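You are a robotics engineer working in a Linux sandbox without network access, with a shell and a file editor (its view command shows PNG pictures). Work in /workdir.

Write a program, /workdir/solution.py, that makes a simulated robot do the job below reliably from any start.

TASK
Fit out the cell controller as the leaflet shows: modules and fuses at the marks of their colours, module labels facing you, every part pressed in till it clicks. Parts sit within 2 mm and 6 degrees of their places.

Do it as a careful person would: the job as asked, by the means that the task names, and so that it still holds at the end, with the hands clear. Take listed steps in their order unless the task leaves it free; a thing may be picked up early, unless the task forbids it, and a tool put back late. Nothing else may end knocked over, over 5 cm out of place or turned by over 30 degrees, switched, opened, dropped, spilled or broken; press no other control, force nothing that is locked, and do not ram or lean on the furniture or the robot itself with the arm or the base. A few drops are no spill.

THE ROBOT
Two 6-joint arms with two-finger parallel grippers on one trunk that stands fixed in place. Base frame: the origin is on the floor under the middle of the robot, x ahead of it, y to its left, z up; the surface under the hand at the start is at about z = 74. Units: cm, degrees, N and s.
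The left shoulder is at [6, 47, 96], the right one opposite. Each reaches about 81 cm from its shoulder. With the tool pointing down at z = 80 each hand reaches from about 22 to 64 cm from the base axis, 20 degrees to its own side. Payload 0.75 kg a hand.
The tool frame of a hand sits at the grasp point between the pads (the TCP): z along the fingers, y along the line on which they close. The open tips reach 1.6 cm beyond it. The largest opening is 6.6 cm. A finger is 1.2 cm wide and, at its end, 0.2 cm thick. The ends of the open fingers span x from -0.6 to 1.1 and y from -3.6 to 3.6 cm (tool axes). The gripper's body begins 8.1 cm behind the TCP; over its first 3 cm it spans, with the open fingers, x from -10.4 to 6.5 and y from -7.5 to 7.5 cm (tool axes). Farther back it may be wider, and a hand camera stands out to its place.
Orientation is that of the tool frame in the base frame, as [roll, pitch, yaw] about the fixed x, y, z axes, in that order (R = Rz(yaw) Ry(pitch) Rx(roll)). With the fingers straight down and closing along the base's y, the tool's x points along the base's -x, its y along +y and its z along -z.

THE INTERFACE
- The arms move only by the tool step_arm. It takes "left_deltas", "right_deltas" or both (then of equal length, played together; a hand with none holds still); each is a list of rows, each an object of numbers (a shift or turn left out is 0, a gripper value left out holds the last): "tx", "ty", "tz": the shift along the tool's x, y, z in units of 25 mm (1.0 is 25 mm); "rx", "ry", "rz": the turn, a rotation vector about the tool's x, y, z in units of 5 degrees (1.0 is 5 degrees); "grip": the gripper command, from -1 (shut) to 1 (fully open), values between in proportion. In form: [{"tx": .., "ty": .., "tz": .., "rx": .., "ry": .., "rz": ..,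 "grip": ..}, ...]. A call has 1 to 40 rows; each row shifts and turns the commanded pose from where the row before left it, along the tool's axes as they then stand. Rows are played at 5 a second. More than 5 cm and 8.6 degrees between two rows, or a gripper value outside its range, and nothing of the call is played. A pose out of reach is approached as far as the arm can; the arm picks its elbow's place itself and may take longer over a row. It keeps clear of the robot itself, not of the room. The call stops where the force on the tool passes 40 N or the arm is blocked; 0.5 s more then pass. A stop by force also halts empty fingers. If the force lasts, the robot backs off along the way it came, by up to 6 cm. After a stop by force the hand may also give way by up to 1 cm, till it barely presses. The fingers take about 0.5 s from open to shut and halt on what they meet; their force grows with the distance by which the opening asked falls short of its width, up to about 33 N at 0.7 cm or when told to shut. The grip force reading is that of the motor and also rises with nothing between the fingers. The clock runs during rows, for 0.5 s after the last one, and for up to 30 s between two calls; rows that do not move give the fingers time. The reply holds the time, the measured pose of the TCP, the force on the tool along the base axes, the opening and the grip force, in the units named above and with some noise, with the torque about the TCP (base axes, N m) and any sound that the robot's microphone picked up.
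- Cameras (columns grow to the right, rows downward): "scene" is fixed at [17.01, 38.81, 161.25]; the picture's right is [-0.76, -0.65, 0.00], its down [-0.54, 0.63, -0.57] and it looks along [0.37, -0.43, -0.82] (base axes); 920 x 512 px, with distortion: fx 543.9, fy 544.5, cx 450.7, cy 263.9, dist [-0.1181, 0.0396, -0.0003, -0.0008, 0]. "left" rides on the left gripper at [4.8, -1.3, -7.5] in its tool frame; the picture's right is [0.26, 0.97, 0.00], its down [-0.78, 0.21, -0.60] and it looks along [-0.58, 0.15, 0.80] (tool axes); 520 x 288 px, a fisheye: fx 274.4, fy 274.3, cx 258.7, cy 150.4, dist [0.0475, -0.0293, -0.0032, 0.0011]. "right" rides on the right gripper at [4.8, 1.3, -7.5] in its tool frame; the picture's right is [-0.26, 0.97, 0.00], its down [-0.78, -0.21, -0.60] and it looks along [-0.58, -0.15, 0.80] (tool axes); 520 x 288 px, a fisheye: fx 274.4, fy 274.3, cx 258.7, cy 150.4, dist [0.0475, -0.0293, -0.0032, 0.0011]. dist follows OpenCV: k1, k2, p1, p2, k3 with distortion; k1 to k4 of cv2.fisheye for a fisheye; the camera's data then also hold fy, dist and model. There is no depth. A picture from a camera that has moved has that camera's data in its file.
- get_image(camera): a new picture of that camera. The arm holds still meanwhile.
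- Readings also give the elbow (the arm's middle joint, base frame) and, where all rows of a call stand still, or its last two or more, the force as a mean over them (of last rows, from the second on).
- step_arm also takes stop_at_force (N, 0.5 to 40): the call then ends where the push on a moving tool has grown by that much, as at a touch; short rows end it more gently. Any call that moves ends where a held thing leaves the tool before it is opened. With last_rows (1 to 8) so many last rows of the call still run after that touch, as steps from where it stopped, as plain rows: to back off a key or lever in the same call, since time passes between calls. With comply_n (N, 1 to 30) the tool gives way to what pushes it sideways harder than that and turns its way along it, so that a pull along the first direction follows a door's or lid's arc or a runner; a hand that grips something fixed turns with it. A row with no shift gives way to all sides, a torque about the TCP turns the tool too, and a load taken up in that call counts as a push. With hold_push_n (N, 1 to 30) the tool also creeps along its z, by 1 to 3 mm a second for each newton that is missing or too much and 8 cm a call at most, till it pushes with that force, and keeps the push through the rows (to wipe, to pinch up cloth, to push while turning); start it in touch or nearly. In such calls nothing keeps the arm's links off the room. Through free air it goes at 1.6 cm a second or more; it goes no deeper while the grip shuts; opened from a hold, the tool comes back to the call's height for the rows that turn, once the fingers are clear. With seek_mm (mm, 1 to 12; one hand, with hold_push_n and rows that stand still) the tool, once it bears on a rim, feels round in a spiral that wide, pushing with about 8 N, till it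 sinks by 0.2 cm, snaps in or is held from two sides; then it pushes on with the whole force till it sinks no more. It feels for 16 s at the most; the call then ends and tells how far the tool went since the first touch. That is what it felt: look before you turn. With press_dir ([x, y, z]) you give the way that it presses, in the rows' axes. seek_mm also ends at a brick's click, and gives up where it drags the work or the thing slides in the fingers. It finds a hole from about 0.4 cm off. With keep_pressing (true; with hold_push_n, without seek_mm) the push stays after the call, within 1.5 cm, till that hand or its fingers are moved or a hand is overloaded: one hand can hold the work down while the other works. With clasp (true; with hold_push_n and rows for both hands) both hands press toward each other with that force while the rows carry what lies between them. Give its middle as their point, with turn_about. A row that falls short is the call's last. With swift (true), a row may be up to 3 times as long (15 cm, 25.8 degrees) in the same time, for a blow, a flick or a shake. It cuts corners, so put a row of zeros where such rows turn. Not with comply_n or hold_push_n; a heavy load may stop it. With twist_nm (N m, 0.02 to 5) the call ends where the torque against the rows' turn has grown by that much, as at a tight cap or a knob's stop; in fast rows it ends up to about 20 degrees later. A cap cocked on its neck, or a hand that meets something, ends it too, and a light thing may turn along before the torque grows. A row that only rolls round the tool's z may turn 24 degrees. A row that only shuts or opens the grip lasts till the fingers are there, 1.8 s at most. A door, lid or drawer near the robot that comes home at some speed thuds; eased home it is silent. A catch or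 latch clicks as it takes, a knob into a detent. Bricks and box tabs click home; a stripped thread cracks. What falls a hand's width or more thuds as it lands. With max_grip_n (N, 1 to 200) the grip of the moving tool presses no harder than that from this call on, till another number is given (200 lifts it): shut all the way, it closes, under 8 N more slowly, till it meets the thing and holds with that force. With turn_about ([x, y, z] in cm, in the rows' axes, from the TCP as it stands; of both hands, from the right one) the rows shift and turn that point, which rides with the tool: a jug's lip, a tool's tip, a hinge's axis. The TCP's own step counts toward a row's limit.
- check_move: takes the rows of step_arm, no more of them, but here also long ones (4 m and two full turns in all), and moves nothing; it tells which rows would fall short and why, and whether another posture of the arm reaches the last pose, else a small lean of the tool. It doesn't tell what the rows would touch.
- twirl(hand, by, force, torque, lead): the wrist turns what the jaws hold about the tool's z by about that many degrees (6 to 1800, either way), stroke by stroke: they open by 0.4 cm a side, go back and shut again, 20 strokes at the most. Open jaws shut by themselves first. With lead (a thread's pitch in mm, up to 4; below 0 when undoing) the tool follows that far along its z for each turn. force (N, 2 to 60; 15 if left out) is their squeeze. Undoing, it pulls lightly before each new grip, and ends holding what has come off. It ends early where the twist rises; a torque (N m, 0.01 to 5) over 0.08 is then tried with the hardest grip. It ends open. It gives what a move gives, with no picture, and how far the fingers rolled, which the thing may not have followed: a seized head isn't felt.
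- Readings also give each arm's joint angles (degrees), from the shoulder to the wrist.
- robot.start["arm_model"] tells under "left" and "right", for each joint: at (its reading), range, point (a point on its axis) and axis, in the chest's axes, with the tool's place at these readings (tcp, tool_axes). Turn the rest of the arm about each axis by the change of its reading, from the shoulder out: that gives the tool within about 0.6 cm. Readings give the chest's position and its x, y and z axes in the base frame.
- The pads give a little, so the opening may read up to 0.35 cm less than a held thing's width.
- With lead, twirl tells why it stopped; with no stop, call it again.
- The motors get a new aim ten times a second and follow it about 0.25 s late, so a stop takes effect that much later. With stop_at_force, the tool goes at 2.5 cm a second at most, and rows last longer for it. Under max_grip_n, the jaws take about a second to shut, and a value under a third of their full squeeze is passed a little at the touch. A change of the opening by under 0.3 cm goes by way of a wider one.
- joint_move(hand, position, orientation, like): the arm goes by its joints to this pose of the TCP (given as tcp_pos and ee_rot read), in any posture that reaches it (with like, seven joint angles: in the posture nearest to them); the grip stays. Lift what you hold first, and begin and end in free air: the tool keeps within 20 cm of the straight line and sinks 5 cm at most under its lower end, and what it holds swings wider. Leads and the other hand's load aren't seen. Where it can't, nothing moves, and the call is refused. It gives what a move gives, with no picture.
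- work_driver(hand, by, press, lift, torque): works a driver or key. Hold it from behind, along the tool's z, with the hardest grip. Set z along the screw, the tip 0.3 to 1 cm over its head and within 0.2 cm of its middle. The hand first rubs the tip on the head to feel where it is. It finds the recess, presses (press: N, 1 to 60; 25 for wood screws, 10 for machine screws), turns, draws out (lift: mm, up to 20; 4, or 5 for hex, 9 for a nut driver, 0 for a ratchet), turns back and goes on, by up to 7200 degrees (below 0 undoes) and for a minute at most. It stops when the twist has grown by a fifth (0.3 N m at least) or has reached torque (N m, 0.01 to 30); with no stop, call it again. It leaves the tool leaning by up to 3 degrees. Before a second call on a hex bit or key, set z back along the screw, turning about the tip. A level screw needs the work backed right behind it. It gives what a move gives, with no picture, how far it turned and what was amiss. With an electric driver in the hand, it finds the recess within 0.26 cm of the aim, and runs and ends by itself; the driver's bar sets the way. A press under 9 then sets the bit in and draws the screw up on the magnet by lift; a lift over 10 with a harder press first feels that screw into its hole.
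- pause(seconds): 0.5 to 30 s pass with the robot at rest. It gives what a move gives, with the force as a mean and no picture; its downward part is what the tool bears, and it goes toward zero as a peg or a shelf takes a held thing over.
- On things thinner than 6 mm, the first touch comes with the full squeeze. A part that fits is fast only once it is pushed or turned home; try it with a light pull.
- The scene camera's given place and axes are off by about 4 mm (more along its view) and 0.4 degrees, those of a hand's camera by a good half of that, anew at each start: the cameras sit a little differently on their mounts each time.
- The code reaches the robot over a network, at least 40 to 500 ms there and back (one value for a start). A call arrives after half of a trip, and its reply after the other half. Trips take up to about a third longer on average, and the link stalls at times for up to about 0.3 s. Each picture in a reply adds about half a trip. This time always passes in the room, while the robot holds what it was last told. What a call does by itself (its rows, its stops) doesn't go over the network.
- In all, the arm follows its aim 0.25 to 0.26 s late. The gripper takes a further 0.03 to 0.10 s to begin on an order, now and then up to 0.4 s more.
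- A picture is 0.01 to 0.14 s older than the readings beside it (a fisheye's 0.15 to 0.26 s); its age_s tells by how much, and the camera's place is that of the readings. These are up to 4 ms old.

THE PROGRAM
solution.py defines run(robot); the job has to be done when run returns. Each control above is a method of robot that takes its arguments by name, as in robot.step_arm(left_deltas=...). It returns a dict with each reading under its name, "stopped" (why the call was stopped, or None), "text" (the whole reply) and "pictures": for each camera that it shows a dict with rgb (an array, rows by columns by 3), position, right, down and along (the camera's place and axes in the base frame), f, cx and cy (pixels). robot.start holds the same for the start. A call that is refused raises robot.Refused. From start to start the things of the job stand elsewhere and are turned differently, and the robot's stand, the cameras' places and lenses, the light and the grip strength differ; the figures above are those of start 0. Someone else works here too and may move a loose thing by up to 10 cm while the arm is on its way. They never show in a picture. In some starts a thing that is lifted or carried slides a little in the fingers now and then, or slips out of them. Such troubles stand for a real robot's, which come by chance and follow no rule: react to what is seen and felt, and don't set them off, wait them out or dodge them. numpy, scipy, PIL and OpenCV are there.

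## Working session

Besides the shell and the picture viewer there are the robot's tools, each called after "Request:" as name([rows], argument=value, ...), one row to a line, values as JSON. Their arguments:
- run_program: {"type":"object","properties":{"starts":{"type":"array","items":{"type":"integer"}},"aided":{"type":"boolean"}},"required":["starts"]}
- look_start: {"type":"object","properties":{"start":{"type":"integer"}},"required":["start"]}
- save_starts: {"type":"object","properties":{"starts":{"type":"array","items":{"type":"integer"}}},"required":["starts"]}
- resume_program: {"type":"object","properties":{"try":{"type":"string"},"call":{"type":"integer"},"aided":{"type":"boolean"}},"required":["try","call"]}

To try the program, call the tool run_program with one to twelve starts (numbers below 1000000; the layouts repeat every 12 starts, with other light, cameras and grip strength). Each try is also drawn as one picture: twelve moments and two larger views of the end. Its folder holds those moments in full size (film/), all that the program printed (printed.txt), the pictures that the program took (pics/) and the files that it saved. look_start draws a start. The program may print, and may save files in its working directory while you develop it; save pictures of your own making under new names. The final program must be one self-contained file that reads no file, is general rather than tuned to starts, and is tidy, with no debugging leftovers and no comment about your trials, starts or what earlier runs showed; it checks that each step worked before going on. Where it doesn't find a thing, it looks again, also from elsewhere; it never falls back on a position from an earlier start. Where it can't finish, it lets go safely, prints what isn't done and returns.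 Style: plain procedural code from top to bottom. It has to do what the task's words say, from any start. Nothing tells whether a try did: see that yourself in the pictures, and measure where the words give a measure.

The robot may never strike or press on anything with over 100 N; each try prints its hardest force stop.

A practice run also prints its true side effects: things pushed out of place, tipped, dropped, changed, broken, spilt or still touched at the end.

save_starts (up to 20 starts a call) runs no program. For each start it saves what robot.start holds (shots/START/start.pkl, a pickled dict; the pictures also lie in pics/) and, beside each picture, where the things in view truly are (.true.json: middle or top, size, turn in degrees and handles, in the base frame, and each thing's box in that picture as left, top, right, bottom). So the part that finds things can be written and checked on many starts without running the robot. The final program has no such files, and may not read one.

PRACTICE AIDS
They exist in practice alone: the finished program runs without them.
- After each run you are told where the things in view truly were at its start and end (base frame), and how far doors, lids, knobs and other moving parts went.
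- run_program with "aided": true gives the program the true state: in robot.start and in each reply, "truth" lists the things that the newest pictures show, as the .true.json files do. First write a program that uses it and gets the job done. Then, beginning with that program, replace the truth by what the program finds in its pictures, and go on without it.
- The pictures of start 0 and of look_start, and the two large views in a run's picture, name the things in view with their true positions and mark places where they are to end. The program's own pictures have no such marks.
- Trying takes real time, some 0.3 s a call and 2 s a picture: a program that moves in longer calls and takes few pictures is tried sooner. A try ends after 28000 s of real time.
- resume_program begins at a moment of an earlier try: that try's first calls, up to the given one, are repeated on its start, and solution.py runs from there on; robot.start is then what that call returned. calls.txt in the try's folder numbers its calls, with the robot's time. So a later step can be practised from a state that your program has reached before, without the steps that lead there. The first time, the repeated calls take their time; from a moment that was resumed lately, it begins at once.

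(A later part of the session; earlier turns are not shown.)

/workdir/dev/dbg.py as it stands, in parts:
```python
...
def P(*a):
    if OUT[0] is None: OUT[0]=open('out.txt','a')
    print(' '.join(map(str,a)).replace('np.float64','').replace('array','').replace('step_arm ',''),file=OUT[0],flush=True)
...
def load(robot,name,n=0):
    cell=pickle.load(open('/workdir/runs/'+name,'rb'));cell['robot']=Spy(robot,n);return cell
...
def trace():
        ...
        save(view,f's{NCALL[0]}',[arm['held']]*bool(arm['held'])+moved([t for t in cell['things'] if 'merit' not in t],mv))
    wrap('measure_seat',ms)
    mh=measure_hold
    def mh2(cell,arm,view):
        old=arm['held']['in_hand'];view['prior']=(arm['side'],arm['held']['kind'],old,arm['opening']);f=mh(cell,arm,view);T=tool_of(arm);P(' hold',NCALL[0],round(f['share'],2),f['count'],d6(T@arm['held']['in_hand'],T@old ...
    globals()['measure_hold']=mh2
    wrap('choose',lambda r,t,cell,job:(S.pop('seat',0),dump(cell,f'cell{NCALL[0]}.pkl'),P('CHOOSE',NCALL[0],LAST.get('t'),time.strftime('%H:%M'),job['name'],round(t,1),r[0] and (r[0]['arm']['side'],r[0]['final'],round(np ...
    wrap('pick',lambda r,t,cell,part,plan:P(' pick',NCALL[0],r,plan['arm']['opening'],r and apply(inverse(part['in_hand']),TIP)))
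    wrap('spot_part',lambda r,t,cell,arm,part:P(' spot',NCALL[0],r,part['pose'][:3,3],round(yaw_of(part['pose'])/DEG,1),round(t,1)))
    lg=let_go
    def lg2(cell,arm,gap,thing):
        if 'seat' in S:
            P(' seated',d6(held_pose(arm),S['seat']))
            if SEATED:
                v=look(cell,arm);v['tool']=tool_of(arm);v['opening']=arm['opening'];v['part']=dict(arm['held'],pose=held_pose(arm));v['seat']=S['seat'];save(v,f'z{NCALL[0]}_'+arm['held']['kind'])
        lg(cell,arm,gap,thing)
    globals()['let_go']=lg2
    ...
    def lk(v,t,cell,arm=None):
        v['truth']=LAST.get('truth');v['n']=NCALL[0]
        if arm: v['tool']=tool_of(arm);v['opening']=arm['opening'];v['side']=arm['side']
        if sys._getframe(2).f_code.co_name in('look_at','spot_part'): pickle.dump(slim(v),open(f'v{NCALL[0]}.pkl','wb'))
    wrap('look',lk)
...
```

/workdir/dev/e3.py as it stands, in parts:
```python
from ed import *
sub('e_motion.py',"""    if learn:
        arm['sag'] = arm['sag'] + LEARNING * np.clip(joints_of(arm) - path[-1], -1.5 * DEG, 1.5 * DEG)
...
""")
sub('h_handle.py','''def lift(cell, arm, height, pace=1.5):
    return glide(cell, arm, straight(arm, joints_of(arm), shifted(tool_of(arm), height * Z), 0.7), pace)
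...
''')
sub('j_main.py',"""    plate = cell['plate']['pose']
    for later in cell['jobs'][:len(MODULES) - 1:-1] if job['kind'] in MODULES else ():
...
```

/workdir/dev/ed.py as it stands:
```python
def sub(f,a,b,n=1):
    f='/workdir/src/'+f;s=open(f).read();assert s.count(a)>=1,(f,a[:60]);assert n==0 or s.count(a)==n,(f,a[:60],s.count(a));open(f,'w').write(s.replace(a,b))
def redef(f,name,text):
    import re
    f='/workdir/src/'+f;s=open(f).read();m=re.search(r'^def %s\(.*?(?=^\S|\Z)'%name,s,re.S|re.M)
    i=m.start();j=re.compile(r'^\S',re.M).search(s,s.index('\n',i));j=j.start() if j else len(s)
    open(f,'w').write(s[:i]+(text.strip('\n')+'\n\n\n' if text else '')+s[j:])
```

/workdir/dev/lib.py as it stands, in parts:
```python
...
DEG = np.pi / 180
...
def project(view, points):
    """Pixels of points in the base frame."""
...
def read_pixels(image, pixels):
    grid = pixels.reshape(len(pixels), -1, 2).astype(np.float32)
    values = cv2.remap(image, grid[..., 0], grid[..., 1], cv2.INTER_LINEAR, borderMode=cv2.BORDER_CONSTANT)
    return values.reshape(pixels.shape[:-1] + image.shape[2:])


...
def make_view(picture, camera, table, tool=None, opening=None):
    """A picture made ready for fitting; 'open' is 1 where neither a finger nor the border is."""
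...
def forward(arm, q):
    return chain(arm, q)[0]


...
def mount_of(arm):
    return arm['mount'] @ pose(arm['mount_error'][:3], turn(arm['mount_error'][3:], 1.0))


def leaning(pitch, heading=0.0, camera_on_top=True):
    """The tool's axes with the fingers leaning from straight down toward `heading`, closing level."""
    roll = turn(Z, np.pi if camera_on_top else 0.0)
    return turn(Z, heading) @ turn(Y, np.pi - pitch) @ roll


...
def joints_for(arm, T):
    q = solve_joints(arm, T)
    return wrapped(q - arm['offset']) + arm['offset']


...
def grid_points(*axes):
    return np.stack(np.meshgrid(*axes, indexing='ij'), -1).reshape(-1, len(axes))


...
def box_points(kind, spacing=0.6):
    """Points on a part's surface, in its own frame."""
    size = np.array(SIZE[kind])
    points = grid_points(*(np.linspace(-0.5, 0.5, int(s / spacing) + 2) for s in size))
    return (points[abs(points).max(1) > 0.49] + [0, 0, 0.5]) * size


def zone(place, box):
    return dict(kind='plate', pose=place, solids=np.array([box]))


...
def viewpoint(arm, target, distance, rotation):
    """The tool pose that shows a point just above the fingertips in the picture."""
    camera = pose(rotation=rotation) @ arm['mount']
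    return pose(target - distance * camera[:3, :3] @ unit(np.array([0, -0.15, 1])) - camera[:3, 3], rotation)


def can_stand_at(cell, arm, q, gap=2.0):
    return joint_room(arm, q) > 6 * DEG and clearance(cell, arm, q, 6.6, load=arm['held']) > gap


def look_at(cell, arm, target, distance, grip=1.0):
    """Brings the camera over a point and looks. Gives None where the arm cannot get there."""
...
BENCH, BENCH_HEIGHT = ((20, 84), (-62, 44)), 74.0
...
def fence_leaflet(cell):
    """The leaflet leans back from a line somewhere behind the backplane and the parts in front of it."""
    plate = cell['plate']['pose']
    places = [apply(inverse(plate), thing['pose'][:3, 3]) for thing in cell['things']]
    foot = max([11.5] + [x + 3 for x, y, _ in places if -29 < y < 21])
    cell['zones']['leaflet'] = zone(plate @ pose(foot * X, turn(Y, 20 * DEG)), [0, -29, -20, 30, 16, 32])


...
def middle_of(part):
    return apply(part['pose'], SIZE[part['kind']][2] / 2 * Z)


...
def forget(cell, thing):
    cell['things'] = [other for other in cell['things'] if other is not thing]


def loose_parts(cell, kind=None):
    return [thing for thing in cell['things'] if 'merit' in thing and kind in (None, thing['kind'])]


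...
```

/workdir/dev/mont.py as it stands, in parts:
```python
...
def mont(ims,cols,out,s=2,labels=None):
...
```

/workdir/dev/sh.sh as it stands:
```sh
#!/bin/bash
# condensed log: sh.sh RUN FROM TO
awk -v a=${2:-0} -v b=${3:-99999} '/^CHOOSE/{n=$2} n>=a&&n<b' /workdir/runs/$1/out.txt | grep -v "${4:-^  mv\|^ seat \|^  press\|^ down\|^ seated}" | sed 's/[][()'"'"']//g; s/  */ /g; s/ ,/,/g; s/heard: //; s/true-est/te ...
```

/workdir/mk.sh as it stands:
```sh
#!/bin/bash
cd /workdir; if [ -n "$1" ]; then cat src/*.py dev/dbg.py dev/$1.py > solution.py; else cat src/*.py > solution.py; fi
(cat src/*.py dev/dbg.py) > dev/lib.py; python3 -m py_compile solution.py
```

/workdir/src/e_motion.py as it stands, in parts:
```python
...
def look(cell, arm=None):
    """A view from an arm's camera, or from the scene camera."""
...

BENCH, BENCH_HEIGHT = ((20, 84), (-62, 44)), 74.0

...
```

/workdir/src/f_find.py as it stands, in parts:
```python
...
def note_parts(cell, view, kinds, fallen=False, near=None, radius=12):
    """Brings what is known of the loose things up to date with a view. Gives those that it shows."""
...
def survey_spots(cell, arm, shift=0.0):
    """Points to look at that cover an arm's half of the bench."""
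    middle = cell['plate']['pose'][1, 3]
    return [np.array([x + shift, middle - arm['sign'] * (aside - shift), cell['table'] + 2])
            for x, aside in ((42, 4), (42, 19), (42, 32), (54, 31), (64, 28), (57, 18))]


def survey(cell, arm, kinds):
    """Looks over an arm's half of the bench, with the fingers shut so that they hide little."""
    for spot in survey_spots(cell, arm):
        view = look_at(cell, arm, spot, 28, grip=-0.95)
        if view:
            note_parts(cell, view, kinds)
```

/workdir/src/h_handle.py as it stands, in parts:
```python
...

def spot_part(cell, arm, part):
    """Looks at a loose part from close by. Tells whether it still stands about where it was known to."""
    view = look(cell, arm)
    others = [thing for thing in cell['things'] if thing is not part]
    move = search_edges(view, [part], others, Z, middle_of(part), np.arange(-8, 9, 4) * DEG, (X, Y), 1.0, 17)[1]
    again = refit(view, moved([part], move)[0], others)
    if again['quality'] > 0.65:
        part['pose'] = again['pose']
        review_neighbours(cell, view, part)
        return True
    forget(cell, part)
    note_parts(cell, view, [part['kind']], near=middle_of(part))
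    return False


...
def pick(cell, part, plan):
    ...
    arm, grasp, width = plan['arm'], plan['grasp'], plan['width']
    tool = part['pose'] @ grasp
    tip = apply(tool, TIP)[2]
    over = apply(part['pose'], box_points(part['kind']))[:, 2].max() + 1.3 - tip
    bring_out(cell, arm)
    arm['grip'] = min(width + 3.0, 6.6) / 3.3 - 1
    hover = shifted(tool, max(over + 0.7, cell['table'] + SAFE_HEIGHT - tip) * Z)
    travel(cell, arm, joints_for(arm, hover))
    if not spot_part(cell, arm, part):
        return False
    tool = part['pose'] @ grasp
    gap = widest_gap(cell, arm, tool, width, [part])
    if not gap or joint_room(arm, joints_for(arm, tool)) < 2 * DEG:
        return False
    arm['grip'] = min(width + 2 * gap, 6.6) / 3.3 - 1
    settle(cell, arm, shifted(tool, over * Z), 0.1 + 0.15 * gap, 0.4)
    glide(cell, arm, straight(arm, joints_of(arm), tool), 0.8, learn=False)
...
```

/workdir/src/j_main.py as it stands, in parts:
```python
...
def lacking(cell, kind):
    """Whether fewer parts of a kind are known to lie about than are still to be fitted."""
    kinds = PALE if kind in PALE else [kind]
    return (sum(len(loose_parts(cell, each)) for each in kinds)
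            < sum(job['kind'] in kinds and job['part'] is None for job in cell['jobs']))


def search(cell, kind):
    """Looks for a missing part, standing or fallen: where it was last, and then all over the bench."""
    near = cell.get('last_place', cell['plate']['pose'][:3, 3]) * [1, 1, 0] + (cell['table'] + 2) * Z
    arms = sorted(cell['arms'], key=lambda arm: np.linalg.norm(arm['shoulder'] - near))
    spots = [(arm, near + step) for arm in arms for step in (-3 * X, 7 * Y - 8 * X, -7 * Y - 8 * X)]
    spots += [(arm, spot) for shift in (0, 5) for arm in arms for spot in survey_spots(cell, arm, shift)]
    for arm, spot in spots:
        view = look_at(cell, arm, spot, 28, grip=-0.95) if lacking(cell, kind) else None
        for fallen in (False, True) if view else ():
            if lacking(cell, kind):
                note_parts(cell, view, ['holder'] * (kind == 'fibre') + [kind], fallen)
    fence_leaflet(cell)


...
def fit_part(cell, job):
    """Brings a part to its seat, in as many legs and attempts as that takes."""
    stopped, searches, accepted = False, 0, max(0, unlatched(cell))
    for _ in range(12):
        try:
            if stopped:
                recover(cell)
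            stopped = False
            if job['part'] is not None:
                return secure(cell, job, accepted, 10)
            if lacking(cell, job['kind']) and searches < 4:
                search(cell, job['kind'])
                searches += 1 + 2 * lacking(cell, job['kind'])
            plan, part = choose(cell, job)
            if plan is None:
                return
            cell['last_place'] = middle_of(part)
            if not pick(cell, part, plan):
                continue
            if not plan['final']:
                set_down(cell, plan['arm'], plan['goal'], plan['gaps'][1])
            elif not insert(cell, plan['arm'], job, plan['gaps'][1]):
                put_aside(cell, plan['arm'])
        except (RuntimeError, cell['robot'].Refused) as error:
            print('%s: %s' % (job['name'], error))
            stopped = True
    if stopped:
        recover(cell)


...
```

View /workdir/runs/022_start1/film.png

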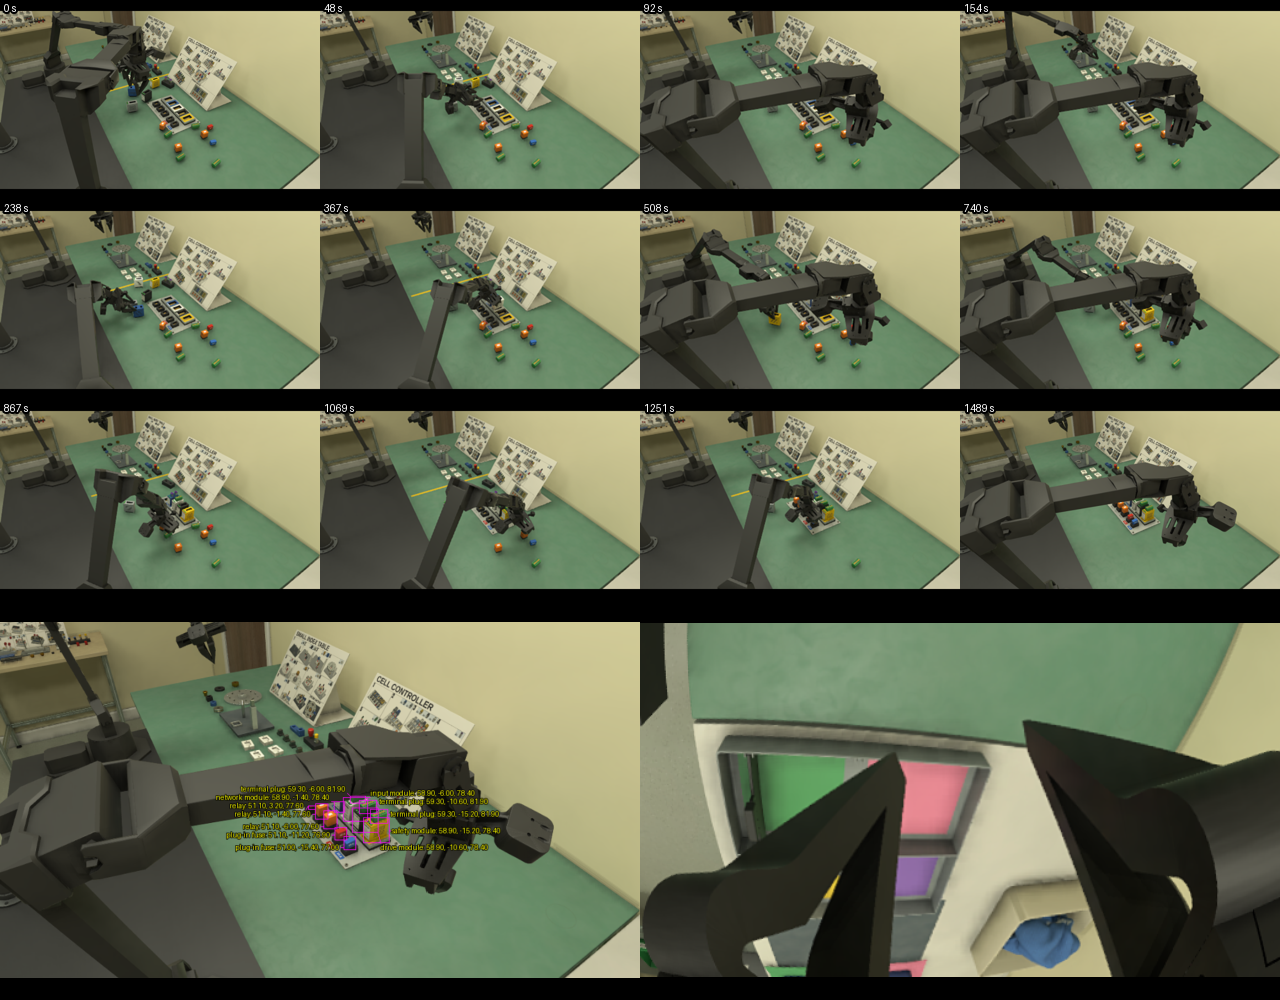

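```bash
cd /workdir; ls shots shots/1 shots/1/pics; ls runs/022_start1/v*.pkl | head -30 | tr '\n' ' '; cat dev/mont.py; python3 - <<'E'
import json,glob
for s in range(12):
    f=glob.glob(f'shots/{s}/**/*scene*.true.json',recursive=True)
    if not f: continue
    T=json.load(open(f[0]))
    T=T if isinstance(T,list) else T.get('things',T)
    print(s,'; '.join(f"{t['name'].split()[0][:5]} {t['centre'][0]:.0f},{t['centre'][1]:.0f}" for t in T if 'centre' in t))
E
```

```text
shots:
0
1
10
11
2
3
4
5
6
7
8
9

shots/1:
pics
start.pkl

shots/1/pics:
000_left.json
000_left.png
000_left.true.json
000_right.json
000_right.png
000_right.true.json
000_scene.json
000_scene.png
000_scene.true.json
runs/022_start1/v101.pkl runs/022_start1/v123.pkl runs/022_start1/v137.pkl runs/022_start1/v158.pkl runs/022_start1/v172.pkl runs/022_start1/v194.pkl runs/022_start1/v208.pkl runs/022_start1/v232.pkl runs/022_start1/v247.pkl runs/022_start1/v27.pkl runs/022_start1/v285.pkl runs/022_start1/v29.pkl runs/022_start1/v31.pkl runs/022_start1/v319.pkl runs/022_start1/v33.pkl runs/022_start1/v347.pkl runs/022_start1/v349.pkl runs/022_start1/v35.pkl runs/022_start1/v37.pkl runs/022_start1/v377.pkl runs/022_start1/v379.pkl runs/022_start1/v381.pkl runs/022_start1/v383.pkl runs/022_start1/v412.pkl runs/022_start1/v435.pkl runs/022_start1/v456.pkl runs/022_start1/v478.pkl runs/022_start1/v501.pkl runs/022_start1/v523.pkl runs/022_start1/v525.pkl import sys,cv2,numpy as np
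def mont(ims,cols,out,s=2,labels=None):
    h=max(i.shape[0] for i in ims); w=max(i.shape[1] for i in ims)
    L=[]
    for k,i in enumerate(ims):
        c=np.zeros((h,w,3),np.uint8); c[:i.shape[0],:i.shape[1]]=i
        if s!=1: c=cv2.resize(c,None,fx=s,fy=s,interpolation=cv2.INTER_CUBIC)
        if labels: cv2.putText(c,str(labels[k]),(4,16),0,.5,(0,255,255),1)
        L.append(c)
    while len(L)%cols: L.append(L[0]*0)
    cv2.imwrite(out,np.vstack([np.hstack(L[i:i+cols]) for i in range(0,len(L),cols)]))
if __name__=='__main__':
    cols=int(sys.argv[1]); s=float(sys.argv[2]); fs=sys.argv[3:]
    ims=[cv2.imread(f[:-1] if f.endswith('r') else f) for f in fs]
    ims=[i[::-1,::-1] if f.endswith('r') else i for i,f in zip(ims,fs)]
    mont(ims,cols,'/workdir/v/a.png',s,[f.split('/')[-1] for f in fs])
0 power 43,12; termi 41,-22; netwo 42,19; input 42,26; termi 42,-26; drive 52,11; termi 47,-31; safet 58,19; termi 40,-37; fibre 66,22; fibre 66,18; relay 45,-13; relay 56,-26; relay 59,-36; plug- 69,-22; plug- 54,-36
1 power 38,6; termi 44,-20; netwo 44,18; input 51,26; termi 59,-22; drive 49,10; termi 42,-33; safet 60,20; termi 53,-43; fibre 68,20; fibre 69,16; relay 45,-14; relay 59,-29; relay 44,-29; plug- 65,-26; plug- 60,-34
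2 power 44,2; termi 56,-24; netwo 50,20; input 52,26; termi 40,-30; drive 50,10; termi 55,-39; safet 61,12; termi 41,-37; fibre 70,21; fibre 70,17; relay 45,-10; relay 45,-20; relay 61,-40; plug- 50,-28; plug- 63,-23
3 power 43,8; termi 40,-22; netwo 43,18; input 60,28; termi 40,-16; drive 53,10; termi 39,-32; safet 64,11; termi 52,-38; fibre 72,22; fibre 72,18; relay 66,-13; relay 54,-27; relay 57,-33; plug- 60,-22; plug- 52,-22
4 power 42,14; termi 43,-21; netwo 49,24; input 39,24; termi 47,-27; drive 51,14; termi 45,-32; safet 63,14; termi 44,-40; fibre 66,24; fibre 66,20; relay 55,-22; relay 57,-29; relay 54,-37; plug- 64,-22; plug- 52,-29
5 power 48,12; termi 49,-24; netwo 40,10; input 49,29; termi 35,-26; drive 56,12; termi 51,-30; safet 58,24; termi 60,-37; fibre 67,18; fibre 68,15; relay 55,-23; relay 44,-18; relay 54,-38; plug- 57,-29; plug- 64,-29
6 power 37,6; termi 41,-14; netwo 54,22; input 41,19; termi 43,-28; drive 47,12; termi 58,-29; safet 58,12; termi 57,-38; fibre 68,23; fibre 69,19; relay 66,-18; relay 55,-21; relay 63,-39; plug- 61,-23; plug- 65,-34
7 power 43,2; termi 49,-21; netwo 52,21; input 37,15; termi 49,-26; drive 54,14; termi 43,-34; safet 60,24; termi 46,-43; fibre 66,17; fibre 66,13; relay 44,-25; relay 56,-21; relay 59,-29; plug- 53,-31; plug- 71,-33
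8 power 41,14; termi 40,-13; netwo 49,18; input 46,27; termi 40,-22; drive 51,12; termi 40,-34; safet 59,22; termi 51,-44; fibre 66,20; fibre 66,16; relay 56,-23; relay 63,-21; relay 68,-31; plug- 61,-26; plug- 54,-34
9 power 38,6; termi 49,-26; netwo 41,21; input 40,13; termi 38,-21; drive 54,12; termi 40,-33; safet 58,23; termi 44,-41; fibre 66,24; fibre 66,20; relay 44,-23; relay 54,-24; relay 55,-32; plug- 64,-23; plug- 60,-32
10 power 40,5; termi 55,-29; netwo 48,20; input 40,21; termi 42,-24; drive 47,10; termi 39,-32; safet 62,14; termi 45,-37; fibre 69,24; fibre 69,20; relay 45,-17; relay 59,-24; relay 59,-35; plug- 66,-17; plug- 65,-27
11 power 42,12; termi 49,-22; netwo 49,22; input 59,25; termi 58,-32; drive 53,13; termi 38,-23; safet 59,19; termi 50,-36; fibre 70,24; fibre 68,20; relay 65,-17; relay 57,-23; relay 57,-38; plug- 53,-26; plug- 66,-22
```

```bash
cd /workdir; cat > dev/vv.py <<'E'
import sys,pickle,cv2,numpy as np
from mont import mont
run=sys.argv[1];cols=int(sys.argv[2]);s=float(sys.argv[3]);ns=sys.argv[4:]
mont([pickle.load(open(f'/workdir/runs/{run}/v{n}.pkl','rb'))['rgb'][:,:,::-1] for n in ns],cols,'/workdir/v/a.png',s,ns)
E
ls runs/022_start1/v*.pkl | sed 's/.*v//; s/.pkl//' | sort -n | tr '\n' ' '; rm -f v/a.png; cd dev; python3 vv.py 022_start1 3 1 27 29 31 60 62 64 66 68 70 73 75 537
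```

```text
27 29 31 33 35 37 60 62 64 66 68 70 73 75 78 92 96 101 123 137 158 172 194 208 232 247 285 319 347 349 377 379 381 383 412 435 456 478 501 523 525 527 529 531 533 535 537 539 541 565 579 
```

View /workdir/v/a.png

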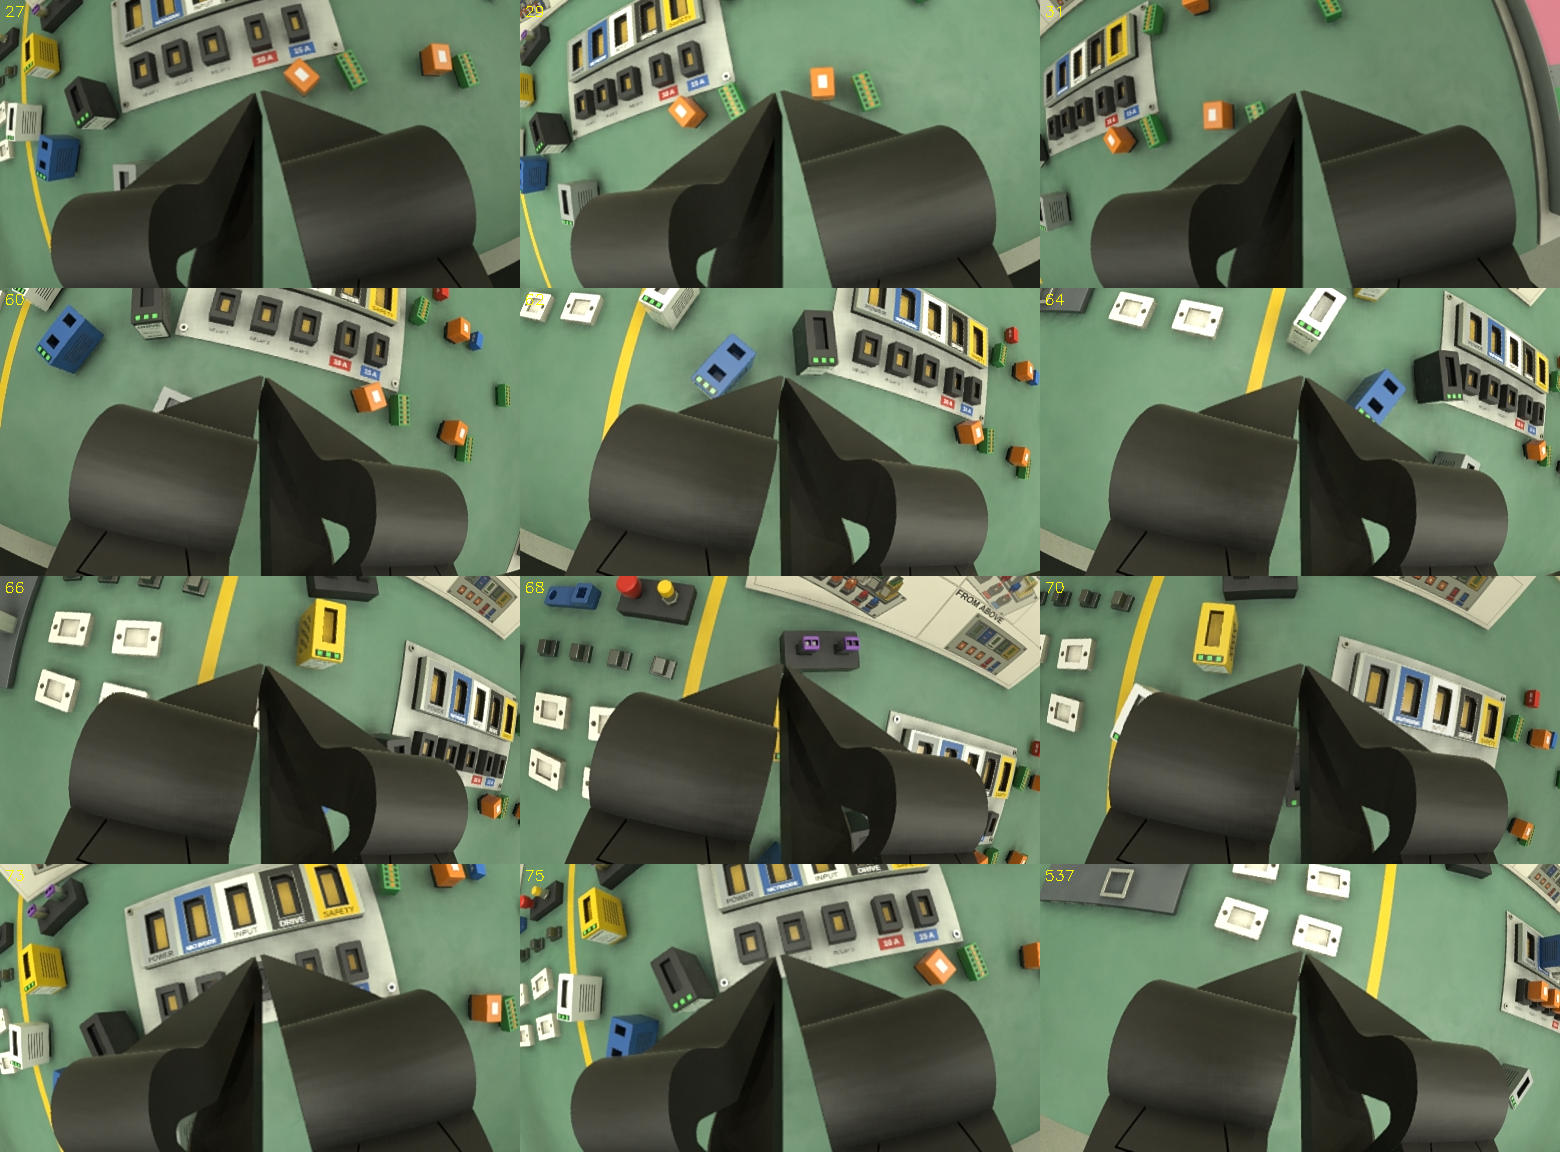

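```bash
cd /workdir; cat dev/pl.py | head -40; cat dev/ed.py; cat > dev/cov.py <<'E'
from lib import *
import sys
from mont import mont
def cover(cell,spots,dist,grips):
    pic=pickle.load(open('/workdir/runs/022_start1/v27.pkl','rb'))
    G=grid_points(np.arange(28,78,1.),np.arange(-54,38,1.),[cell['table']])
    out={k:np.zeros(len(G)) for k in('power','red')}
    for arm in cell['arms']:
        for spot in spots(cell,arm):
            ok=False
            for pitch in (35,45,25,55,15):
                for heading in (0,20,-20,40,-40,60):
                    q=joints_for(arm,viewpoint(arm,spot,dist,leaning(pitch*DEG,-arm['sign']*heading*DEG)))
                    if can_stand_at(cell,arm,q) and q[5]*arm['sign']<0: ok=True;break
                if ok:break
            print(arm['side'],spot.round(),ok and (pitch,heading),end='; ')
            if not ok: continue
            T=forward(arm,q)
            for g in grips:
                v=make_view(pic,T@mount_of(arm),cell['table'],T,g)
                for k in out:
                    pts=G[:,None]+box_points(k,1.5)
                    px=project(v,pts);sh=(read_pixels(v['open'],px)>.99).mean(1)
                    d=np.linalg.norm(G-v['camera'][:3,3],axis=1)
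                    out[k]+=(sh>.85)&(d<(45 if k=='power' else 42))
    ims=[cv2.resize(cv2.applyColorMap(np.clip(o.reshape(50,-1)[::-1,::-1]*60,0,255).astype('u1'),cv2.COLORMAP_JET),None,fx=6,fy=6,interpolation=0) for o in out.values()]
    for im in ims:
        for x in range(30,78,10): cv2.putText(im,str(x),(0,(77-x)*6+6),0,.4,(255,255,255))
        for y in range(-50,38,10): cv2.putText(im,str(y),((37-y)*6-6,296),0,.4,(255,255,255))
    print();return ims
cell=pickle.load(open('/workdir/runs/022_start1/cell75.pkl','rb'))
cell['things']=[cell['plate']];fence_leaflet(cell);cell['zones']['unseen']=zone(np.eye(4),[25,-90,0,90,90,BENCH_HEIGHT+7])
def mk(L): return lambda cell,arm:[np.array([x,cell['plate']['pose'][1,3]-arm['sign']*a,cell['table']+2]) for x,a in L]
ims=cover(cell,survey_spots,28,[0.15])
ims+=cover(cell,mk([(33,8),(33,28),(41,28),(41,8),(49,22),(49,34),(57,34),(57,18),(65,18),(65,30)]),30,[0.15])
ims+=cover(cell,mk([(36,8),(36,28),(47,30),(45,12),(56,20),(58,34),(66,26)]),32,[6.6])
mont(ims,2,'/workdir/v/a.png',1)
E
rm -f v/a.png; cd dev; python3 cov.py
```

```text
from ev import *
from fake import Fake
PX=[(54.9,-6.6),(55.7,-6.2),(53.9,-6),(55.5,-6),(55.1,-5.7),(56.8,-5.8),(54.3,-6.3),(55.3,-6.1),(54.9,-6.1),(54.9,-6),(55.4,-6),(55.7,-5.6)]
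def world(i):
    f=Fake(i);cell=dict(table=74.,arms=[make_arm(f,s) for s in('left','right')],plate=dict(kind='plate',pose=pose([*PX[i],74])))
    cell['zones']=dict(stand=zone(np.eye(4),[-30,-35,0,19.5,35,84]))
    T=truth(i)
    for t,k in zip([t for t in T if t['kind']=='fuse'],('red','blue')): t['kind']=k
    F=[t['pose'] for t in T if t['kind']=='fibre'];H=F[0].copy();H[:3,3]=(F[0][:3,3]+F[1][:3,3])/2;H[2,3]=74
    cell['things']=[cell['plate']]+[dict(t,merit=1) for t in T+[dict(kind='holder',pose=H)]];fence_leaflet(cell);return cell
def show(m,part):
    a=m['arm'];T=part['pose']@m['grasp'];q=joints_for(a,m['goal']@m['grasp'])/DEG;g=m['grasp']
    return f"{a['side'][0]}{np.arccos(min(1,-T[2,2]))/DEG:.0f}{'x' if abs(g[0,1])>.5 else ''}{'u' if T[2,0]<-.1 else ''}"+("o" if abs(apply(g,TIP)[0])>.5 else "")+(f"g{m['gaps'][0]:.1f}" if m['gaps'][0]<1 else '')+(f"[{q[1]:.0f},{q[2]:.0f}]" if m['final'] and (q[1]>62 or q[2]<36) else '')+('' if m['final'] else '>')
if __name__=='__main__':
  for i in map(int,sys.argv[1:]):
    cell=world(i);cell['jobs']=job_list();o=[];t0=time.time()
    for job in job_list():
        seat=cell['plate']['pose']@job['seat'];s=job['kind'][:3]+' '
        for n in range(7):
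            m,p=choose(cell,job)
            if not m: s+='FAIL';p=loose_parts(cell,job['kind'])[0];p['pose']=seat;p.pop('merit');break
            s+=(p['kind']+':' if p['kind']!=job['kind'] else '')+show(m,p);p['pose']=seat if m['final'] else m['goal']
            if m['final']: p.pop('merit');break
        o.append(s)
    print(i,round(time.time()-t0),'; '.join(o),flush=True)
def sub(f,a,b,n=1):
    f='/workdir/src/'+f;s=open(f).read();assert s.count(a)>=1,(f,a[:60]);assert n==0 or s.count(a)==n,(f,a[:60],s.count(a));open(f,'w').write(s.replace(a,b))
def redef(f,name,text):
    import re
    f='/workdir/src/'+f;s=open(f).read();m=re.search(r'^def %s\(.*?(?=^\S|\Z)'%name,s,re.S|re.M)
    i=m.start();j=re.compile(r'^\S',re.M).search(s,s.index('\n',i));j=j.start() if j else len(s)
    open(f,'w').write(s[:i]+(text.strip('\n')+'\n\n\n' if text else '')+s[j:])
left [42. -2. 76.] (35, 0); left [42. 13. 76.] (35, 0); left [42. 26. 76.] (35, 0); left [54. 25. 76.] (35, 0); left [64. 22. 76.] (35, 0); left [57. 12. 76.] (35, 0); right [ 42. -10.  76.] (35, 0); right [ 42. -25.  76.] (35, 0); right [ 42. -38.  76.] (35, 0); right [ 54. -37.  76.] (35, 0); right [ 64. -34.  76.] (35, 0); right [ 57. -24.  76.] (35, 0); 
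left [33.  2. 76.] (35, 0); left [33. 22. 76.] (35, 0); left [41. 22. 76.] (35, 0); left [41.  2. 76.] (35, 0); left [49. 16. 76.] (35, 0); left [49. 28. 76.] (35, 0); left [57. 28. 76.] (35, 0); left [57. 12. 76.] (35, 0); left [65. 12. 76.] (35, 0); left [65. 24. 76.] (35, 0); right [ 33. -14.  76.] (35, 0); right [ 33. -34.  76.] (35, 0); right [ 41. -34.  76.] (35, 0); right [ 41. -14.  76.] (35, 0); right [ 49. -28.  76.] (35, 0); right [ 49. -40.  76.] (35, 0); right [ 57. -40.  76.] (35, 0); right [ 57. -24.  76.] (35, 0); right [ 65. -24.  76.] (35, 0); right [ 65. -36.  76.] (35, 0); 
left [36.  2. 76.] (35, 0); left [36. 22. 76.] (35, 0); left [47. 24. 76.] (35, 0); left [45.  6. 76.] (35, 0); left [56. 14. 76.] (35, 0); left [58. 28. 76.] (35, 0); left [66. 20. 76.] (35, 0); right [ 36. -14.  76.] (35, 0); right [ 36. -34.  76.] (35, 0); right [ 47. -36.  76.] (35, 0); right [ 45. -18.  76.] (35, 0); right [ 56. -26.  76.] (35, 0); right [ 58. -40.  76.] (35, 0); right [ 66. -32.  76.] (35, 0); 
```

View /workdir/v/a.png

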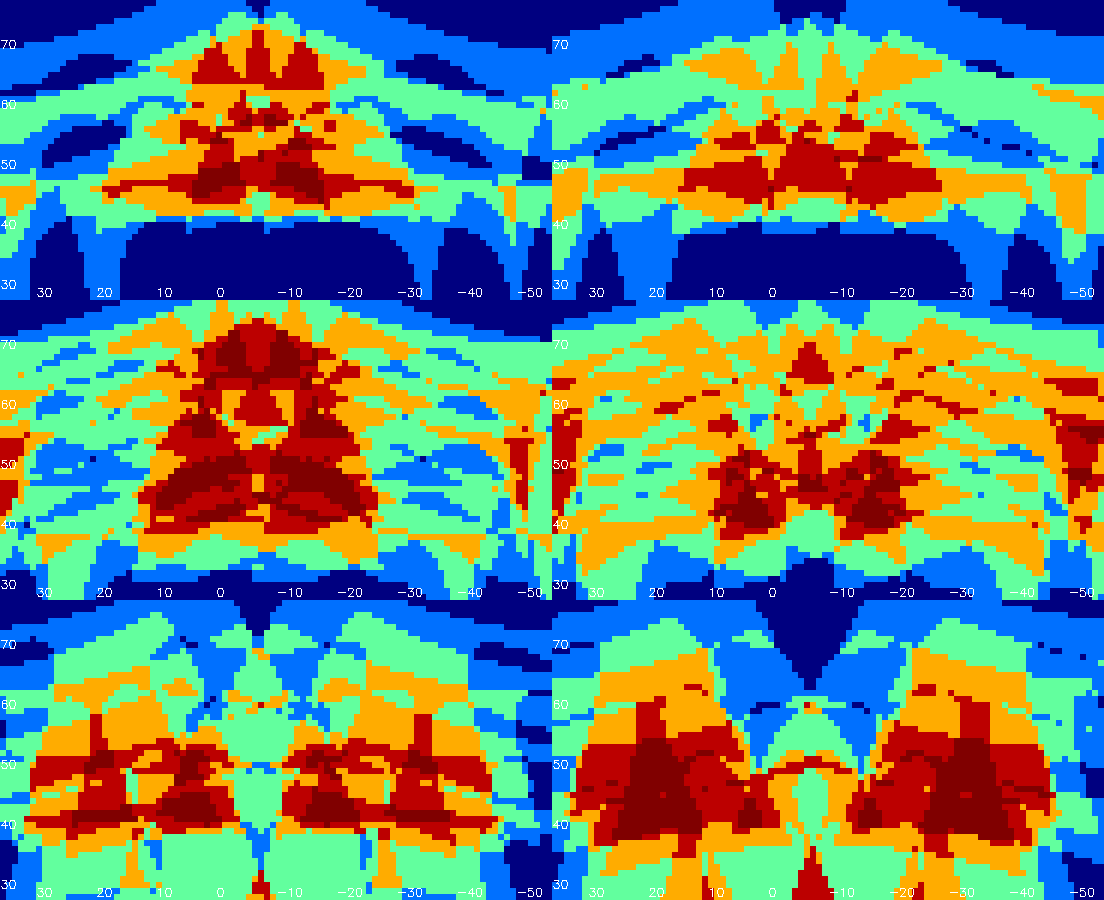

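```bash
cd /workdir/dev; python3 - <<'E'
s=open('cov.py').read()
i=s.index('ims=cover(cell,survey_spots')
s=s[:i]+'''ims=cover(cell,mk([(38,5),(38,20),(40,35),(48,26),(47,12),(57,19),(57,35),(66,27),(66,12)]),30,[6.6])
ims+=cover(cell,mk([(38,5),(40,19),(42,33),(52,36),(50,23),(49,9),(60,16),(62,31),(68,22)]),30,[6.6])
ims+=cover(cell,mk([(38,6),(40,20),(42,34),(54,35),(51,21),(60,14),(65,29),(68,17)]),31,[6.6])
mont(ims,2,'/workdir/v/a.png',1)
'''
open('cov.py','w').write(s)
E
rm -f ../v/a.png; python3 cov.py >/dev/null
```

```text
(no output)
```

View /workdir/v/a.png

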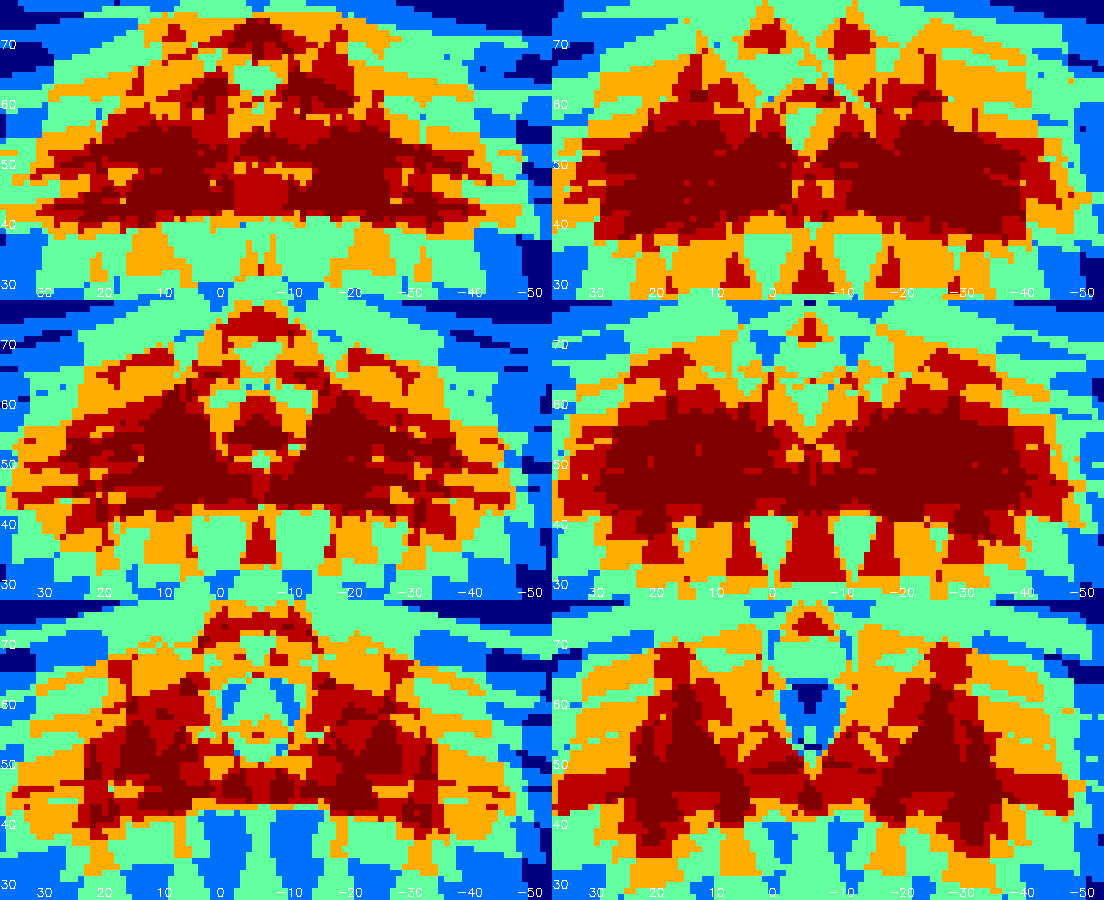

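```bash
cd /workdir/dev; python3 - <<'E'
from ed import *
sub('f_find.py',"""            for x, aside in ((42, 4), (42, 19), (42, 32), (54, 31), (64, 28), (57, 18))]""",
"""            for x, aside in ((38, 5), (38, 20), (40, 35), (48, 26), (47, 12), (57, 19), (57, 35), (66, 27), (66, 12))]""")
redef('f_find.py','survey','''
def survey(cell, arm, kinds):
    """Looks over an arm's half of the bench."""
    for spot in survey_spots(cell, arm):
        view = look_at(cell, arm, spot, 30)
        if view:
            note_parts(cell, view, kinds)
''')
E
ls ../runs/021_start3 | tr '\n' ' ' | cut -c1-1500; echo; W=200 ./sh.sh 021_start3 150 260; python3 - <<'E'
import pickle,glob
v=pickle.load(open('/workdir/runs/022_start5/v83.pkl','rb'))
for t in v['truth'][:4]: print(t)
E
```

```text
calls.txt cell107.pkl cell120.pkl cell158.pkl cell173.pkl cell205.pkl cell208.pkl cell224.pkl cell278.pkl cell293.pkl cell364.pkl cell366.pkl cell387.pkl cell401.pkl cell438.pkl cell484.pkl cell499.pkl cell516.pkl cell545.pkl cell70.pkl cell724.pkl cell771.pkl cell792.pkl cell795.pkl cell816.pkl cell837.pkl cell86.pkl cell860.pkl cell884.pkl end.pkl film film.png glides.pkl out.txt pics printed.txt s1006.pkl s1006.png s1013.pkl s1013.png s1022.pkl s1022.png s1029.pkl s1029.png s132.pkl s132.png s145.pkl s145.png s153.pkl s153.png s233.pkl s233.png s247.pkl s247.png s263.pkl s263.png s271.pkl s271.png s304.pkl s304.png s318.pkl s318.png s335.pkl s335.png s347.pkl s347.png s375.pkl s375.png s412.pkl s412.png s424.pkl s424.png s432.pkl s432.png s449.pkl s449.png s460.pkl s460.png s472.pkl s472.png s479.pkl s479.png s526.pkl s526.png s539.pkl s539.png s559.pkl s559.png s574.pkl s574.png s583.pkl s583.png s590.pkl s590.png s599.pkl s599.png s606.pkl s606.png s613.pkl s613.png s620.pkl s620.png s627.pkl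 s627.png s634.pkl s634.png s643.pkl s643.png s650.pkl s650.png s658.pkl s658.png s664.pkl s664.png s673.pkl s673.png s681.pkl s681.png s690.pkl s690.png s696.pkl s696.png s703.pkl s703.png s711.pkl s711.png s719.pkl s719.png s735.pkl s735.png s750.pkl s750.png s758.pkl s758.png s767.pkl s767.png s781.pkl s781.png s805.pkl s805.png s826.pkl s826.png s848.pkl s848.png s871.pkl s871.png s886.pkl s886.png s893.pkl s893.png s902.pkl s902.png s909.pkl s909.png s916.pkl s916.png s924.pkl s

CHOOSE 158 336.1 13:15 input module 0.9 left, False, 0, 2.98, 1., 1., 0., 0., 4.8, 60.72, 28.24, 73.96, 36.75, -0.04, 73.92, 9.3
 spot 160 True 60.59 28.21 73.93 2.1 0.1
 pick 166 True 2.96 0.42 -0. 5.19
 hold 168 0.82 286 0.82 -2.33 2.43 -1.62 0.94 0.02 te -2.84 -0.07 0.83 tilt 1/2
CHOOSE 173 367.5 13:15 input module 0.4 right, True, 35, 2.98, 1., 0.3, 0., 0., 5.4, 36.95, -0.09, 73.92, 59.3, -5.89, 75.27, 3.3
 spot 176 True 36.99 -0.09 74.03 -29.8 0.1
 pick 181 True 2.94 -0. -0. 5.55
 # 183 stopped in row 3 right hand: the held thing left the tool; the commanded pose is now the measured one
RECOVER 183
SEARCH 205 input 20 False 62.71, -6.56, 75.4, 0., 1., 0., 0.92
CHOOSE 205 445.2 13:17 input module 1.0 None
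CHOOSE 205 445.2 13:17 drive module 0.1 left, False, 15, 2.98, 1., 1., 0., 0., 4.8, 54.98, 9.35, 73.96, 34.75, -0.05, 73.92, 8.5
 spot 208 False 54.98 9.35 73.96 -35.6 0.2
 pick 208 False 5.92 False
CHOOSE 208 458.9 13:17 drive module 0.1 left, False, 0, 2.98, 1., 1., -1.6, 0., 5., 53.75, 10.5, 73.98, 34.75, -0.05, 73.92, 8.4
 spot 210 True 53.78 10.52 74.04 -35.9 0.1
 pick 217 True 2.94 -1.53 -0. 5.14
 hold 219 0.81 239 -0.1 -0.62 0.83 -0.68 0.51 -0.7 te -3.27 -0.61 1.46 tilt 1/1
CHOOSE 224 485.0 13:17 drive module 0.1 right, True, 20, 2.98, 1., 1., 0., 0., 4.8, 34.76, -0.26, 73.92, 59.33, -10.49, 75.27, 0.3
 spot 227 True 34.59 -0.44 74.05 -45.1 0.1
 pick 230 True 2.9 -0.07 -0. 4.65
 hold 233 0.67 224 -2.75 -1.09 0.84 -1.02 3.07 0.42 te -5.11 -0. 1.96 tilt 7/7
 hold 247 0.17 42 0. 0. 0. 0. 0. 0. 
RESULT drive module True 1
REPRESS 269 drive module 1
REPRESS 278 network module 1
{'name': 'power module', 'centre': [47.8, 12.6, 77.0], 'size': [3.0, 5.6, 6.1], 'yaw': -108.0, 'tilt': 0, 'foot_top_z': [74.0, 80.1]}
{'name': 'terminal plug', 'centre': [49.3, -24.0, 75.3], 'size': [1.8, 3.8, 2.6], 'yaw': -96.0, 'tilt': 0, 'foot_top_z': [74.0, 76.6]}
{'name': 'network module', 'centre': [39.6, 10.4, 77.0], 'size': [3.0, 5.6, 6.1], 'yaw': -87.0, 'tilt': 0, 'foot_top_z': [74.0, 80.1]}
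{'name': 'input module', 'centre': [48.7, 28.6, 77.0], 'size': [3.0, 5.6, 6.1], 'yaw': -72.0, 'tilt': 0, 'foot_top_z': [74.0, 80.1]}
```

```bash
cd /workdir/dev; python3 - <<'E'
from ed import *
sub('e_motion.py',"((20, 84), (-62, 44))","((20, 84), (-62, 37))")
sub('h_handle.py','''def spot_part(cell, arm, part):
    """Looks at a loose part from close by. Tells whether it still stands about where it was known to."""
    view = look(cell, arm)
''','''def spot_part(cell, view, part):
    """Tells whether a view from close by shows a loose part about where it was known to be."""
''')
sub('h_handle.py',"if not spot_part(cell, arm, part):","if not spot_part(cell, look(cell, arm), part):")
sub('j_main.py','''        view = look_at(cell, arm, spot, 28, grip=-0.95) if lacking(cell, kind) else None
        for fallen in (False, True) if view else ():
            if lacking(cell, kind):
                note_parts(cell, view, ['holder'] * (kind == 'fibre') + [kind], fallen)
''','''        view = look_at(cell, arm, spot, 28) if lacking(cell, kind) else None
        for fallen in (False, True) if view else ():
            kinds = ['holder'] * (kind == 'fibre' and not fallen) + [kind]
            for part in note_parts(cell, view, kinds, fallen) if lacking(cell, kind) else ():
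                close = look_at(cell, arm, middle_of(part), 22) if part['quality'] < 0.8 or fallen else None
                if close:
                    spot_part(cell, close, part)
''')
sub('j_main.py','''            if plan is None:
                return
''','''            if plan is None and searches >= 4:
                return
            if plan is None:
                for part in loose_parts(cell, job['kind']):
                    forget(cell, part)
                continue
''')
s=open('dbg.py').read()
s=s.replace("lambda r,t,cell,arm,part:P(' spot'","lambda r,t,cell,view,part:P(' spot'").replace("in('look_at','spot_part')","in('look_at','pick')")
open('dbg.py','w').write(s)
E
cd ..; ./mk.sh tr
```

```text
(no output)
```

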